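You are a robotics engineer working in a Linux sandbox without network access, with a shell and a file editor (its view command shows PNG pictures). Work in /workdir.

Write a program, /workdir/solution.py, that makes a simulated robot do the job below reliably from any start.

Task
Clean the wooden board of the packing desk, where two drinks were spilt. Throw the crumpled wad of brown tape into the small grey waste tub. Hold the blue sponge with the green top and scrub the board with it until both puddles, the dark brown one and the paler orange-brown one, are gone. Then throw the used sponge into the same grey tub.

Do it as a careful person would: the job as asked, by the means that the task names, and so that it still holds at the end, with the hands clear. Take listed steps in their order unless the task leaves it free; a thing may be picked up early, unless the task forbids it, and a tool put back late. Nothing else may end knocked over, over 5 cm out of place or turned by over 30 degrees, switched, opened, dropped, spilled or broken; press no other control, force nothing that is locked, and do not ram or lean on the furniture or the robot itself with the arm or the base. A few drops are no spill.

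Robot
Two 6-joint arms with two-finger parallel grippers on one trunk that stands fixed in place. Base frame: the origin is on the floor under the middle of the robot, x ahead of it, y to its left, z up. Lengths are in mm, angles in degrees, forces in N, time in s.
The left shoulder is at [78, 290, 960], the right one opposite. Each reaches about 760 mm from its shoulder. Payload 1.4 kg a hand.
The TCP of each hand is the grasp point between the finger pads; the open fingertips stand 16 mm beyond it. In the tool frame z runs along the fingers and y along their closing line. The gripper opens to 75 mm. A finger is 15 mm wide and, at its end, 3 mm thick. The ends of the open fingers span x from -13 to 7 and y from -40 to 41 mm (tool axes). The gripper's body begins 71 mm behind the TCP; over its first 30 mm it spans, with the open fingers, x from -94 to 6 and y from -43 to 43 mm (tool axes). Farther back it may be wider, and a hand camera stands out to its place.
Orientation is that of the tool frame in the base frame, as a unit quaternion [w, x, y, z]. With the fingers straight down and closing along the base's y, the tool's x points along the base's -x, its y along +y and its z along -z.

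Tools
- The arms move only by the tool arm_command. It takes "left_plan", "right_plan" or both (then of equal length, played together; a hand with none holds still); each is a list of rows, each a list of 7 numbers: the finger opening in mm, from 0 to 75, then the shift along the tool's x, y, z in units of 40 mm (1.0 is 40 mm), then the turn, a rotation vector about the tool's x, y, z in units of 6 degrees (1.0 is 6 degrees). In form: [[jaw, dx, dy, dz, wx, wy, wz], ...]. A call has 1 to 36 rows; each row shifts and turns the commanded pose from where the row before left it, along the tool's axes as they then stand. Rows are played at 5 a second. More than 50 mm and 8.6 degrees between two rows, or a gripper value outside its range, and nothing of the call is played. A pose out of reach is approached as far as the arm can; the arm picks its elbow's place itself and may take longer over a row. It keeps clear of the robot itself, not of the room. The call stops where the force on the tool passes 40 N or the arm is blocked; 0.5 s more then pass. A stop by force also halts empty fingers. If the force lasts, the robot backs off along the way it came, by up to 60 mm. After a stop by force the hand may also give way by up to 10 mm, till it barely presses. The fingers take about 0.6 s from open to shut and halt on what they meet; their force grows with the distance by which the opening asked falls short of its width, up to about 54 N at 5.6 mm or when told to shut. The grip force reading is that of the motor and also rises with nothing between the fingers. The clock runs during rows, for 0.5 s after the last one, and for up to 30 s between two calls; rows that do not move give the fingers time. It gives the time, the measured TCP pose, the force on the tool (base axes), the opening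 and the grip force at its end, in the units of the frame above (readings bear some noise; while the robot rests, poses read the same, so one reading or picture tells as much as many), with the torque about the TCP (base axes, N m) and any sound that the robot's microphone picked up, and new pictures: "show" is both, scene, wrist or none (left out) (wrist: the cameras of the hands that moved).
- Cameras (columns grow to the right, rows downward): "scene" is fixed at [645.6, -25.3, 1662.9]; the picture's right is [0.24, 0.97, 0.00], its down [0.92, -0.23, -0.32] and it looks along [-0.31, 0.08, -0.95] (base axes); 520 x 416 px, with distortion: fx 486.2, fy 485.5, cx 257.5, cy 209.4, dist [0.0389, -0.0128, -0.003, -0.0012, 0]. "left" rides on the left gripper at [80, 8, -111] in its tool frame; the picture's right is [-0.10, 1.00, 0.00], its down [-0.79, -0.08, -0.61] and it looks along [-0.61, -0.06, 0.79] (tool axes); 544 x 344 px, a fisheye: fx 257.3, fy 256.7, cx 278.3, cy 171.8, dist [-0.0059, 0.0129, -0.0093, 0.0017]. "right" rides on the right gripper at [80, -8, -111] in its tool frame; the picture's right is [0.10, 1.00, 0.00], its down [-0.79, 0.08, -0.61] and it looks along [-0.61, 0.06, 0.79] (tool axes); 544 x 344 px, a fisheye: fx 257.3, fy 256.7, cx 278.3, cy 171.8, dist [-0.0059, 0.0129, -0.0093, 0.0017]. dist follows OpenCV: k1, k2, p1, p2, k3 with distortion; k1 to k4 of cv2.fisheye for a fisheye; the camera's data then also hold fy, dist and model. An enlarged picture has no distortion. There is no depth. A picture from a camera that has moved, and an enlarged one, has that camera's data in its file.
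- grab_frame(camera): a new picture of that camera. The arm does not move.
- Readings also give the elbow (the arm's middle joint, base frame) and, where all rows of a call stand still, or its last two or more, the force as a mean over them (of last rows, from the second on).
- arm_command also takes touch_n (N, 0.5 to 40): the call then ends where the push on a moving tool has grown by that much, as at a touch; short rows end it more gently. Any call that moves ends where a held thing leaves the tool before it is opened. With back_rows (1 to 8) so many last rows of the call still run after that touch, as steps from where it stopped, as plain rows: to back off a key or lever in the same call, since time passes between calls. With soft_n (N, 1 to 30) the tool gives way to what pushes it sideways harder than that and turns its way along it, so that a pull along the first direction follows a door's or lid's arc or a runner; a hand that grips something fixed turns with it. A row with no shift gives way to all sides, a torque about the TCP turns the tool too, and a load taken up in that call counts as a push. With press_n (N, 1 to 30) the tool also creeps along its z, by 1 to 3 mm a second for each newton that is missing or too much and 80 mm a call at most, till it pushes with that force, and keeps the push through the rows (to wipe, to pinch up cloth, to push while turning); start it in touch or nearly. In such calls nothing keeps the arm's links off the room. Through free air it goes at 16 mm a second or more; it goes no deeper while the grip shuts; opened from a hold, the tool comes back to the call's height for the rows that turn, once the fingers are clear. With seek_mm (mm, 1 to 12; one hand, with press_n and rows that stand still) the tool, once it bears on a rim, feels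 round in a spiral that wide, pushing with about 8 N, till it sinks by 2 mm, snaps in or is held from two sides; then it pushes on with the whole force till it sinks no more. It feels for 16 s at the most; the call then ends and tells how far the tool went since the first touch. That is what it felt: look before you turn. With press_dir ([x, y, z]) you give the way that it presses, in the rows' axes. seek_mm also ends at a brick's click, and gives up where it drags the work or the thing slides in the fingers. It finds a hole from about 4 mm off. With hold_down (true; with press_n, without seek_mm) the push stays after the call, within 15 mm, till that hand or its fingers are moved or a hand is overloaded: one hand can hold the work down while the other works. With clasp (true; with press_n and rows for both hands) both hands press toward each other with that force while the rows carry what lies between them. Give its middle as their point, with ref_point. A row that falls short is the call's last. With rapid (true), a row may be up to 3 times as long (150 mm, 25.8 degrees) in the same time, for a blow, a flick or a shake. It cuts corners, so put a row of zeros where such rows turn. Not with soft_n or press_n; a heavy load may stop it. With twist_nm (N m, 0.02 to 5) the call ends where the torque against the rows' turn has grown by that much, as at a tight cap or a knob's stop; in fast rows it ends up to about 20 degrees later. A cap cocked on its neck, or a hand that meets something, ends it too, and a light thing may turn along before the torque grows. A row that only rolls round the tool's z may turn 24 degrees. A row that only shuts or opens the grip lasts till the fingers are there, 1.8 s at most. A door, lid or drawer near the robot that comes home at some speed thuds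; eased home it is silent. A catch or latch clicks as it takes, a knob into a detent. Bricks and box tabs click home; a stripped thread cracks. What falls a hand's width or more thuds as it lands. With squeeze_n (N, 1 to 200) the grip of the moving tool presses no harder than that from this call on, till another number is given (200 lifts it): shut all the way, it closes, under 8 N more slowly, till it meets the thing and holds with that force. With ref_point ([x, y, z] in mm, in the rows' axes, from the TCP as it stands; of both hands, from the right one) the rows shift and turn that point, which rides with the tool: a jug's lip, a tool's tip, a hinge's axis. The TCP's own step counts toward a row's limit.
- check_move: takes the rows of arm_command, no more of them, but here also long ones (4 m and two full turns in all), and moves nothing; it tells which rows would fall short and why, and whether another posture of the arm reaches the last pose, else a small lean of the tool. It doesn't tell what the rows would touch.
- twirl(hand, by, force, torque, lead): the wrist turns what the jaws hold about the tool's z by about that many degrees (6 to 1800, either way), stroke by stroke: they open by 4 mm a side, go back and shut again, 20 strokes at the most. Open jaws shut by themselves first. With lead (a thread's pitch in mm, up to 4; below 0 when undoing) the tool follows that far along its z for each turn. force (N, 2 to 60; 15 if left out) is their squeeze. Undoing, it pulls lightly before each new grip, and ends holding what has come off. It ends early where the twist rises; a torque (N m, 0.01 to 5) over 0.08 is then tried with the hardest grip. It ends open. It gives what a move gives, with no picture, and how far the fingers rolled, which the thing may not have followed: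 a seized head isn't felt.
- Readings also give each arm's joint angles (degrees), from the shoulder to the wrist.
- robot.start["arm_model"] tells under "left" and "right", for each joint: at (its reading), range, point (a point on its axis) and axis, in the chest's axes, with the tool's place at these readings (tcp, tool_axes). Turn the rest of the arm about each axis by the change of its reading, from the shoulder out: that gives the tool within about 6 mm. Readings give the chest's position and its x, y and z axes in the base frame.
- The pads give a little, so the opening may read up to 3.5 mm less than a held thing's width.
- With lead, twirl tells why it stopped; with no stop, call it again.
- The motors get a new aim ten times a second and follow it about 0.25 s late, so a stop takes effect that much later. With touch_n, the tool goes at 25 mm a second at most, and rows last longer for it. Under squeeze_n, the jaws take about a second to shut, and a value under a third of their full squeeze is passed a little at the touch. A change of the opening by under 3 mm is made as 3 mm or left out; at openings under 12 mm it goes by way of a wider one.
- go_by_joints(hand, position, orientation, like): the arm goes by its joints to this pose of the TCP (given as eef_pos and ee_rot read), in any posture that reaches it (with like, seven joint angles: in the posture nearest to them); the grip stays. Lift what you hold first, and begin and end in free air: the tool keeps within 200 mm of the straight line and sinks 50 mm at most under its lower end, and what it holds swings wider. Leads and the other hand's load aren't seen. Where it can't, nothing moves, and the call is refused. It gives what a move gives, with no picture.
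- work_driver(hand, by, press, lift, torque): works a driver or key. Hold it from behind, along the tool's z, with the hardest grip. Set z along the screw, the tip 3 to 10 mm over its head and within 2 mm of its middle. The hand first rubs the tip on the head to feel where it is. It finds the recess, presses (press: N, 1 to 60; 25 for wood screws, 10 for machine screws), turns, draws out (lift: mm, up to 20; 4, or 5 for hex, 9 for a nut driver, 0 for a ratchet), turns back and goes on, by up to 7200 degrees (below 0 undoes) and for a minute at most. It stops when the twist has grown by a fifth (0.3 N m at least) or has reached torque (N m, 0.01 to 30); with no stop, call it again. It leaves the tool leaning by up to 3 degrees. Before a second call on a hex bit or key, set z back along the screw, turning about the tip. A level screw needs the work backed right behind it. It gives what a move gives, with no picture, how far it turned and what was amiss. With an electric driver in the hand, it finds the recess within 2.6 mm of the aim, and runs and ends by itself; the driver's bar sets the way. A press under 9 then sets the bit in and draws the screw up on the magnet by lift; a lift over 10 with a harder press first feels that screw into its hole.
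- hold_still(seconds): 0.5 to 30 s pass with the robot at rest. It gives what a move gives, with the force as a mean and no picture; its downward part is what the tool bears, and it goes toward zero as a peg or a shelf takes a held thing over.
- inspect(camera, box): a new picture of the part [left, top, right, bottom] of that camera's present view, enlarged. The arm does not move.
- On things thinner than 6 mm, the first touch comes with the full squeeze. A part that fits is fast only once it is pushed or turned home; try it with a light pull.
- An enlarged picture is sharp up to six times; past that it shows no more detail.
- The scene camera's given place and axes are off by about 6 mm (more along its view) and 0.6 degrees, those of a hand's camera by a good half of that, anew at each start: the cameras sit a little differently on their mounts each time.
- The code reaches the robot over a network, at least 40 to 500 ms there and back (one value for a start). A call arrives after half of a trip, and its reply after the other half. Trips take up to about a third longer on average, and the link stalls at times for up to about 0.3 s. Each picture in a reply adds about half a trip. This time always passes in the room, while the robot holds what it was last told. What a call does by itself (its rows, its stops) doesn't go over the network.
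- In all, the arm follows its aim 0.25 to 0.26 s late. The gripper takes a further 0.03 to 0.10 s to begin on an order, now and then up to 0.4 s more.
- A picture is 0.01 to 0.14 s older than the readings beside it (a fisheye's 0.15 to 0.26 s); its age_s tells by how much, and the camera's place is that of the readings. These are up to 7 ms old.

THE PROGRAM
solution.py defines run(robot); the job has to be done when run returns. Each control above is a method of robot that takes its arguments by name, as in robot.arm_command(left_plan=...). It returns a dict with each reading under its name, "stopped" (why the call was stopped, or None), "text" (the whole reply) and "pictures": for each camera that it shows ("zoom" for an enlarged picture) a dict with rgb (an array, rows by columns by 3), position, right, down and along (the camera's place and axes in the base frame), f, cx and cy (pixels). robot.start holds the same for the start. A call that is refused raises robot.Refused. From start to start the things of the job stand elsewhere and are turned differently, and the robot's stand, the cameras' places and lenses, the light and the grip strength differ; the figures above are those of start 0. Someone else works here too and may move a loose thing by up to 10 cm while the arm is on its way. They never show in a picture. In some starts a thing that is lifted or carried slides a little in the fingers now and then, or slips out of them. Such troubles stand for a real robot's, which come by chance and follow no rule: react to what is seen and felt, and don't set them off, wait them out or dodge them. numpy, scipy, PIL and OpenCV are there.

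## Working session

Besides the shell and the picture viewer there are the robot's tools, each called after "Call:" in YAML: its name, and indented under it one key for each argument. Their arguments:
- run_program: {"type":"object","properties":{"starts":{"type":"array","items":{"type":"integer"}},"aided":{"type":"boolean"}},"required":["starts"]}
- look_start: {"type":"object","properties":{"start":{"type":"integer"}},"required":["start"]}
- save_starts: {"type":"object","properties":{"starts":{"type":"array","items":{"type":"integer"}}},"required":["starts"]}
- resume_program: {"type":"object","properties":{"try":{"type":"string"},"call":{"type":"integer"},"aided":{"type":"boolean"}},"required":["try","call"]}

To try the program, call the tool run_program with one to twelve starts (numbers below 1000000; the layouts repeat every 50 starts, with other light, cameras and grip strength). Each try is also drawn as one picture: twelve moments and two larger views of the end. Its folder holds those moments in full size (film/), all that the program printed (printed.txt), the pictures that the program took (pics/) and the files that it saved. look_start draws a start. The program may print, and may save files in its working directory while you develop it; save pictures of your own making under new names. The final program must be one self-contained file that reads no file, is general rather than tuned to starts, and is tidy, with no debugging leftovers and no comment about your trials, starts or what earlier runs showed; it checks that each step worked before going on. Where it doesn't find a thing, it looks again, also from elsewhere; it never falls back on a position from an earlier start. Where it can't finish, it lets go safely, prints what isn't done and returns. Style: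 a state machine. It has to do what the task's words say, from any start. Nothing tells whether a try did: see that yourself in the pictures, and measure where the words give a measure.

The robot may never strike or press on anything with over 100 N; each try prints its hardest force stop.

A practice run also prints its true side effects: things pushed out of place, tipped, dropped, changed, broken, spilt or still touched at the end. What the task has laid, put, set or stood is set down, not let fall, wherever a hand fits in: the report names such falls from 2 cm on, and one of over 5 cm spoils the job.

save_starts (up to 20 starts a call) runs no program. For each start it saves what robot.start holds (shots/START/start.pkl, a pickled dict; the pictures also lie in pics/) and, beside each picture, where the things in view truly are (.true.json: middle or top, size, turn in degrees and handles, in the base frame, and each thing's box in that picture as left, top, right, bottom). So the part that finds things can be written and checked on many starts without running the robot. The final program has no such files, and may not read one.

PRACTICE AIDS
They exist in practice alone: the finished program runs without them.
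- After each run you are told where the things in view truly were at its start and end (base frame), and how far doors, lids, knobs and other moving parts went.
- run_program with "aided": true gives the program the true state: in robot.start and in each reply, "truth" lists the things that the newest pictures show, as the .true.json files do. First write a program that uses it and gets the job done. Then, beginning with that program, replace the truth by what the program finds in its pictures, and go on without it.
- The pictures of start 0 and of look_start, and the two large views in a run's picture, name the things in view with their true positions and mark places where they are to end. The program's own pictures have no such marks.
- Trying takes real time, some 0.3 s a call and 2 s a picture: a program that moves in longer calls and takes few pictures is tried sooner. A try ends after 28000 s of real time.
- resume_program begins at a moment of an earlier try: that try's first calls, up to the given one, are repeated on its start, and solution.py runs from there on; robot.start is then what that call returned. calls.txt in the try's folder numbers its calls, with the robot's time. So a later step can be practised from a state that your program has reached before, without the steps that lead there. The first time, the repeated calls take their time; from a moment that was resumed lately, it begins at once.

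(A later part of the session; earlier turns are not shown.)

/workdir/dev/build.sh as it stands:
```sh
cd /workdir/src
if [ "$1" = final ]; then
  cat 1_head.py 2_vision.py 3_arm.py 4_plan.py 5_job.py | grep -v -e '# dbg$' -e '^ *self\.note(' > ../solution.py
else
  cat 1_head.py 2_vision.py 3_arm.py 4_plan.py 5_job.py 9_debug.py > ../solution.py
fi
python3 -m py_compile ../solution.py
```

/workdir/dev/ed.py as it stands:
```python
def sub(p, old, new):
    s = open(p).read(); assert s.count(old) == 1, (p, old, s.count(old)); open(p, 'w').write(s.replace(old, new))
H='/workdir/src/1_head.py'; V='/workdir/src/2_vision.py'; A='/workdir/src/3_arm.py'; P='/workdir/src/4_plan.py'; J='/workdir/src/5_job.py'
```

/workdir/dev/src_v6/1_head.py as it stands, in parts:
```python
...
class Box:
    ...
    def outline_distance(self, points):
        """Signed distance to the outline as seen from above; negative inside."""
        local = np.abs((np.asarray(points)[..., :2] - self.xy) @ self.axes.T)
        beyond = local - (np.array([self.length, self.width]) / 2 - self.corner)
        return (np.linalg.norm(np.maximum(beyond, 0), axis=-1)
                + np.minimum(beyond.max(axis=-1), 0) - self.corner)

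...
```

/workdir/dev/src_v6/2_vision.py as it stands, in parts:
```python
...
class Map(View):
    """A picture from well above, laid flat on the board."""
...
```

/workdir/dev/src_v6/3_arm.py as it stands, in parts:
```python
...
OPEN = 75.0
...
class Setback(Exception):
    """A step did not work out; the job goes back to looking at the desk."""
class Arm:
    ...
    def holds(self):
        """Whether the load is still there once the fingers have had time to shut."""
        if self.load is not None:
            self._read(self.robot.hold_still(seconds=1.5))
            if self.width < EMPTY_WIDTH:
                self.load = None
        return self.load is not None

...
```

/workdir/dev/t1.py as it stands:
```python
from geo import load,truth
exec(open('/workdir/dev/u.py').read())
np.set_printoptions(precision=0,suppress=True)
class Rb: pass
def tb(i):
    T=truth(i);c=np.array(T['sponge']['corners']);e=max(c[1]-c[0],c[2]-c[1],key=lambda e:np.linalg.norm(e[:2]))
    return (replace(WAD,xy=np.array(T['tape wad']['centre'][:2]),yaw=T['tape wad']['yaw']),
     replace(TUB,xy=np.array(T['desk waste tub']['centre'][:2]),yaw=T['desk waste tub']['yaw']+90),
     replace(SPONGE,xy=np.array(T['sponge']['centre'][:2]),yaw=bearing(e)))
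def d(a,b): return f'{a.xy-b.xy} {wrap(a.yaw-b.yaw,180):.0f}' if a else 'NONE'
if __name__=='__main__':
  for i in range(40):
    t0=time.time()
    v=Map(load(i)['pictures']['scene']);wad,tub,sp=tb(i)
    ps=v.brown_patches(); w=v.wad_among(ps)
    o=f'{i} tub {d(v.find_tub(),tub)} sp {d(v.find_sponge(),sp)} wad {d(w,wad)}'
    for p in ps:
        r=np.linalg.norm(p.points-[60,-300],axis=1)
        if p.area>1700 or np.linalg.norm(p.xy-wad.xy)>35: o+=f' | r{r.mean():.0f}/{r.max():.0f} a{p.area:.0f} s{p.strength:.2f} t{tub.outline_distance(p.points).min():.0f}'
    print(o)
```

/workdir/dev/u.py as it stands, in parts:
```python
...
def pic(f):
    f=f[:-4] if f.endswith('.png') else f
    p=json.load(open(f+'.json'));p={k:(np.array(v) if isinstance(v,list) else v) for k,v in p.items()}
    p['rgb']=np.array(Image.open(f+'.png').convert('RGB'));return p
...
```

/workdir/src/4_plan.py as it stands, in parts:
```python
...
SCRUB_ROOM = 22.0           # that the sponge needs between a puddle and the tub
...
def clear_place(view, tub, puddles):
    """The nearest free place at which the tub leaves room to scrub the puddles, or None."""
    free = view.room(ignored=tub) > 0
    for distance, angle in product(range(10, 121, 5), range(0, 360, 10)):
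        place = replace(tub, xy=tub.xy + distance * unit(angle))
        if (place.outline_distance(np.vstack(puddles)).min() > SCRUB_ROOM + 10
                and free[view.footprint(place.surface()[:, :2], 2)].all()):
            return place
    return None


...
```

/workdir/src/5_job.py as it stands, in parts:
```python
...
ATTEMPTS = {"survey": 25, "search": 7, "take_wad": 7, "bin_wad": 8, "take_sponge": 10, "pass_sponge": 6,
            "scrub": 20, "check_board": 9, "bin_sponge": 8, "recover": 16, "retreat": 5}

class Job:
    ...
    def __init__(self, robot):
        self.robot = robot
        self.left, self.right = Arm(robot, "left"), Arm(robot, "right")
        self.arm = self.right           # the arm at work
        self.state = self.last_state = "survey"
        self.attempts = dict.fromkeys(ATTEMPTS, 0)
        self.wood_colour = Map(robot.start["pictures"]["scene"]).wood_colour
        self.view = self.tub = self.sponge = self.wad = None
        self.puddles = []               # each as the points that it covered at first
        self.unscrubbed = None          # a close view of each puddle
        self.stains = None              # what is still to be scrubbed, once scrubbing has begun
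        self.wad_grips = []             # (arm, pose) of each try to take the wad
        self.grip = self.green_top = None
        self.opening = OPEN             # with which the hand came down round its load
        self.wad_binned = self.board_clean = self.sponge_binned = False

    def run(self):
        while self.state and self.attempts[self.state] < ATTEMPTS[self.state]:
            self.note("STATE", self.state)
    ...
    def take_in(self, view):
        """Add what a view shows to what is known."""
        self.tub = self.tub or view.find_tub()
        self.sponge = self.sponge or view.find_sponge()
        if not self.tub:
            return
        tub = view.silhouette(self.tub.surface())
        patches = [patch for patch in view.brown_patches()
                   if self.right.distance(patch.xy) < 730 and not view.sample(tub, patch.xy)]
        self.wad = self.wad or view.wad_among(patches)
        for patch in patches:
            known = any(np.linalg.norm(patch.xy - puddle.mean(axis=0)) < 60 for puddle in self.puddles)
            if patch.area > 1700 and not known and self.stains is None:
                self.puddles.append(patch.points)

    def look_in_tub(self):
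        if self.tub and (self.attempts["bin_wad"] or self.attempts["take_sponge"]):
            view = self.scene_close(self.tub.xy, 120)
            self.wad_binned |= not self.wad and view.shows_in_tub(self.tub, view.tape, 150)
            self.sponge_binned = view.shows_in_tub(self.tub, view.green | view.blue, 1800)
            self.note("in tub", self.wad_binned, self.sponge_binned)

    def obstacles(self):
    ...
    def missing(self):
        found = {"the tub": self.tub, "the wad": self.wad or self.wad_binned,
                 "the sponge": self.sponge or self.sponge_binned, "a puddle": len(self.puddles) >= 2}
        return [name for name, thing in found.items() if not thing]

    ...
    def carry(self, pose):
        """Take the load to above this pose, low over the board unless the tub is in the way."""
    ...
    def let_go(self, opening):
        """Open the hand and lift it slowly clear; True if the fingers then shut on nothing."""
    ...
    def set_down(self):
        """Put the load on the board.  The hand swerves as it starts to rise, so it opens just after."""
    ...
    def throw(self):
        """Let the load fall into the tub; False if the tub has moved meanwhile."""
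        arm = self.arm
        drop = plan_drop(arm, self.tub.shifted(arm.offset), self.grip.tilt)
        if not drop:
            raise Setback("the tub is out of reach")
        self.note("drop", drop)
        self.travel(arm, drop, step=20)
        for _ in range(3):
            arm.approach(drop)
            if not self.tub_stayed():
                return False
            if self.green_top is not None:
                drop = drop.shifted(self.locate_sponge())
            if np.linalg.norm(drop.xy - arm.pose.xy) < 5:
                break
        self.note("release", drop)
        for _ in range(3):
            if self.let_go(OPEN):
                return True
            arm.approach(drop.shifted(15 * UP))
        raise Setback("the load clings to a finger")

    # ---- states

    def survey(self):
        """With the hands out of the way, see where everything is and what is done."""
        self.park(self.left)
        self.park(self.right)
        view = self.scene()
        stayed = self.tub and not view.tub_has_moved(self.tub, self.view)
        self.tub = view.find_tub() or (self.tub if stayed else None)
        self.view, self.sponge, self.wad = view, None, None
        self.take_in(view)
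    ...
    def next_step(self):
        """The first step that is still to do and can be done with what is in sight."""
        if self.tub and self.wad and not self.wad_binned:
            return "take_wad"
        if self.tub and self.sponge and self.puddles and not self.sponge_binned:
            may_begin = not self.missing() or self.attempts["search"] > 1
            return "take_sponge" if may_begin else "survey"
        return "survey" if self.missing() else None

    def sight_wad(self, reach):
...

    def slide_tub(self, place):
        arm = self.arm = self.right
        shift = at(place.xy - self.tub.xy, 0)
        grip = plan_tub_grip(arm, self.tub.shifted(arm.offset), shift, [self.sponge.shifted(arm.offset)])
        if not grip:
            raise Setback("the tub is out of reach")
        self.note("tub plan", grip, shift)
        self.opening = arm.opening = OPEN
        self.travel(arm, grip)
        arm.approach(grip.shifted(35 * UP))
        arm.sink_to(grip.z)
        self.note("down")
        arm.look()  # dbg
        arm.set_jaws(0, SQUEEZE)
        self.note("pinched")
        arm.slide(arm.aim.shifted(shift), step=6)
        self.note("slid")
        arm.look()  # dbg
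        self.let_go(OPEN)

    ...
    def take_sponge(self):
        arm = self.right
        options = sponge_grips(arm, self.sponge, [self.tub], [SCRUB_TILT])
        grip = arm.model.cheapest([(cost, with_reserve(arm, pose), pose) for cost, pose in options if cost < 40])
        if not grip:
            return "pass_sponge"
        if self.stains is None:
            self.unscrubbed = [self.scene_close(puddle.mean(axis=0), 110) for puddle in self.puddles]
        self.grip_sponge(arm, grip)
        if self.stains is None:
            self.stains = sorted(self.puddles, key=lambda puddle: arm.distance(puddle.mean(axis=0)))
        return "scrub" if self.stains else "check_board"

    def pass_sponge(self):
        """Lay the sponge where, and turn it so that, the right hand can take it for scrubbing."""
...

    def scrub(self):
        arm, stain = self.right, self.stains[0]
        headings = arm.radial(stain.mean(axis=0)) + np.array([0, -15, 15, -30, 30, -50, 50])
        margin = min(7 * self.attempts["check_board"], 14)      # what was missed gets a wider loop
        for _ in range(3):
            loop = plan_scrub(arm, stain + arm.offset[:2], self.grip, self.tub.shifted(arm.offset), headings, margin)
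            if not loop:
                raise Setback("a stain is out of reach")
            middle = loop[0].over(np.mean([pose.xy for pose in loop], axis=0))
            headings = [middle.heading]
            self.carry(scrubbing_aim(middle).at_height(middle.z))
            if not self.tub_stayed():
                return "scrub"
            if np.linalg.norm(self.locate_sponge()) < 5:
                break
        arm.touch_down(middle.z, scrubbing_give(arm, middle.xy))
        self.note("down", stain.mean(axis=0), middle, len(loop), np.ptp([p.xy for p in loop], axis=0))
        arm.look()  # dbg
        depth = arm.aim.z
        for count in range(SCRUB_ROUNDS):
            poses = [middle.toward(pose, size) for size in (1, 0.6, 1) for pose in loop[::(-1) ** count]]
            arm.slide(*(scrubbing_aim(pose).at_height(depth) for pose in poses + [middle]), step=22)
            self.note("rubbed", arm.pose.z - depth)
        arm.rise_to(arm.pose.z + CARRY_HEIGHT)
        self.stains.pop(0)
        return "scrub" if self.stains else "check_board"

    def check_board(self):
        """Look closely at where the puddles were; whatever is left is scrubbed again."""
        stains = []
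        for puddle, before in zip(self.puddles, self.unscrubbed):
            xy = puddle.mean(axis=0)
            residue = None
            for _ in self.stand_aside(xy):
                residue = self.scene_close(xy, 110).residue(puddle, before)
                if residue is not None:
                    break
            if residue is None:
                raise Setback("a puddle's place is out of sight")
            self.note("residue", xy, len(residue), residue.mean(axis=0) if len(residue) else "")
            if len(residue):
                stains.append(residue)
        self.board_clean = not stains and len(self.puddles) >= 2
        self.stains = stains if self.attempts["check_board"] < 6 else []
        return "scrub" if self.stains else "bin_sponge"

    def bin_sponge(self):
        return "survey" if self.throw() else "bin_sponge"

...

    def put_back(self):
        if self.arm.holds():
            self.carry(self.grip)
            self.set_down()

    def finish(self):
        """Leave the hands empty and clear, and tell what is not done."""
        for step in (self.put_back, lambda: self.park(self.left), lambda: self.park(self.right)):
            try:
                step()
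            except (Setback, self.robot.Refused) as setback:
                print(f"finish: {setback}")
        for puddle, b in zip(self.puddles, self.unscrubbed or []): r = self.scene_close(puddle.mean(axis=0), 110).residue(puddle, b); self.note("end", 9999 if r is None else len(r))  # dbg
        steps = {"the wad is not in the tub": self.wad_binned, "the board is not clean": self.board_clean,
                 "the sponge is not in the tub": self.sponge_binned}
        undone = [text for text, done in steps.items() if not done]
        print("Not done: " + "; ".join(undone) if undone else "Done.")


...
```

View /workdir/view/a.png

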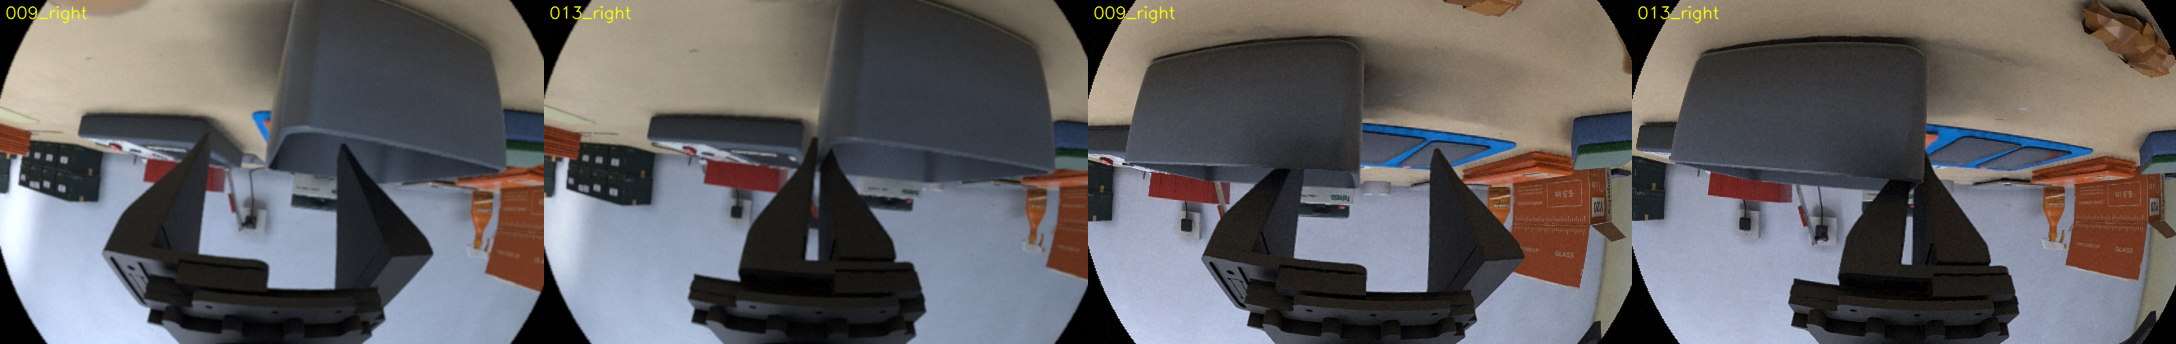

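```bash
cd /workdir && cat > dev/e3.py <<'EOF'
from ed import *
sub(J, '''"scrub": 20, "check_board": 9, "bin_sponge": 8, "recover": 16, "retreat": 5}''',
 '''"scrub": 20, "check_board": 9, "bin_sponge": 8, "free_hand": 6, "clear_tub": 3, "return_tub": 3,
            "recover": 16, "retreat": 5}''')
sub(J, '''        self.wood_colour = Map(robot.start["pictures"]["scene"]).wood_colour
        self.view = self.tub = self.sponge = self.wad = None
''', '''        self.view = Map(robot.start["pictures"]["scene"])
        self.wood_colour = self.view.wood_colour
        self.tub = self.sponge = self.wad = None
        self.tub_home = None            # where the tub stood before it was slid aside
''')
sub(J, '''        self.wad_binned = self.board_clean = self.sponge_binned = False

    def run(self):
''', '''        self.wad_binned = self.scrubbed = self.board_clean = self.sponge_binned = False

    def run(self):
        self.take_in(self.view)
''')
sub(J, '''        for patch in patches:
            known = any(np.linalg.norm(patch.xy - puddle.mean(axis=0)) < 60 for puddle in self.puddles)
            if patch.area > 1700 and not known and self.stains is None:
                self.puddles.append(patch.points)
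''', '''        for patch in patches:
            if patch.area > 1700 and self.stains is None:
                self.add_puddle(patch.points)

    def add_puddle(self, points):
        """Of two views of one puddle the larger counts, since something may have hidden a part."""
        for k, puddle in enumerate(self.puddles):
            if np.linalg.norm(points.mean(axis=0) - puddle.mean(axis=0)) < 60:
                self.puddles[k] = max(puddle, points, key=lambda seen: np.linalg.det(np.cov(seen.T)))
                return
        self.puddles.append(points)
''')
sub(J, '''            return "take_sponge" if may_begin else "survey"
        return "survey" if self.missing() else None
''', '''            return (self.tub_errand() or "take_sponge") if may_begin else "survey"
        return "survey" if self.missing() else None

    def tub_errand(self):
        """The state that slides the tub, if someone has put it by a puddle or it has to go back."""
        if self.scrubbed:
            state, due = "return_tub", self.tub_home and np.linalg.norm(self.tub.xy - self.tub_home.xy) > 30
        else:
            state, due = "clear_tub", self.tub.outline_distance(np.vstack(self.puddles)).min() < SCRUB_ROOM
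        return state if due and self.attempts[state] < ATTEMPTS[state] else None
''')
sub(J, '''    def slide_tub(self, place):
        arm''', '''    def slide_tub(self, place):
        """Pinch a wall of the tub and slide it to this place."""
        arm''')
sub(J, '''        self.let_go(OPEN)

    def sight_sponge(''', '''        self.let_go(OPEN)

    def clear_tub(self):
        place = clear_place(self.view, self.tub, self.puddles)
        if not place:
            raise Setback("there is no room to slide the tub to")
        self.tub_home = self.tub_home or self.tub
        self.slide_tub(place)
        return "survey"

    def return_tub(self):
        self.slide_tub(self.tub_home)
        return "survey"

    def sight_sponge(''')
sub(J, '''        return "scrub" if self.stains else "check_board"

    def pass_sponge''', '''        return "bin_sponge" if self.scrubbed else "scrub" if self.stains else "check_board"

    def pass_sponge''')
sub(J, '''    def scrub(self):
''', '''    def free_hand(self):
        """Put what the hand holds back where it was taken."""
        if self.arm.holds():
            self.carry(self.grip)
            self.set_down()
        return "survey"

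    def scrub(self):
        if self.tub_errand():
            return "free_hand"
''')
sub(J, '''        return "scrub" if self.stains else "bin_sponge"

    def bin_sponge(self):
''', '''        self.scrubbed = not self.stains
        return "bin_sponge" if self.scrubbed else "scrub"

    def bin_sponge(self):
        if self.tub_errand():
            return "free_hand"
''')
sub(J, '''    def put_back(self):
        if self.arm.holds():
            self.carry(self.grip)
            self.set_down()

''', '')
sub(J, 'self.put_back,', 'self.free_hand,')
sub(P, 'np.vstack(puddles)).min() > SCRUB_ROOM + 10', 'np.vstack(puddles)).min() > SCRUB_ROOM + 20')
EOF
cd dev && python3 e3.py && cd .. && sh dev/build.sh && cat > dev/t9.py <<'EOF'
from t1 import *
from multiprocessing import Pool
class F(Job):
    def __init__(s): s.tub=s.sponge=s.wad=s.stains=None; s.puddles=[]; s.right=type('A',(),{'distance':lambda self,xy: np.linalg.norm(xy-[60,-300])})()
def one(f):
    j=F(); j.take_in(Map(pic(f)))
    return f.split('/')[2], bool(j.tub), [(p.mean(0).round().tolist(), int(len(p)*2.25)) for p in j.puddles]
fs=sorted(glob.glob('/workdir/shots/*/pics/000_scene.png'))+sorted(glob.glob('/workdir/runs/030*/pics/000_scene.png'))
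print(len(fs))
for f,r in zip(fs,Pool(4).map(one,fs)):
    if not r[1] or len(r[2])!=2 or max(a for _,a in r[2])>4500: print(f,r)
EOF
cd dev; python3 t9.py; ls ../runs/030_start51/pics | head -4; ls ../shots | wc -l
```

```text
52
000_left.json
000_left.png
000_right.json
000_right.png
40
```

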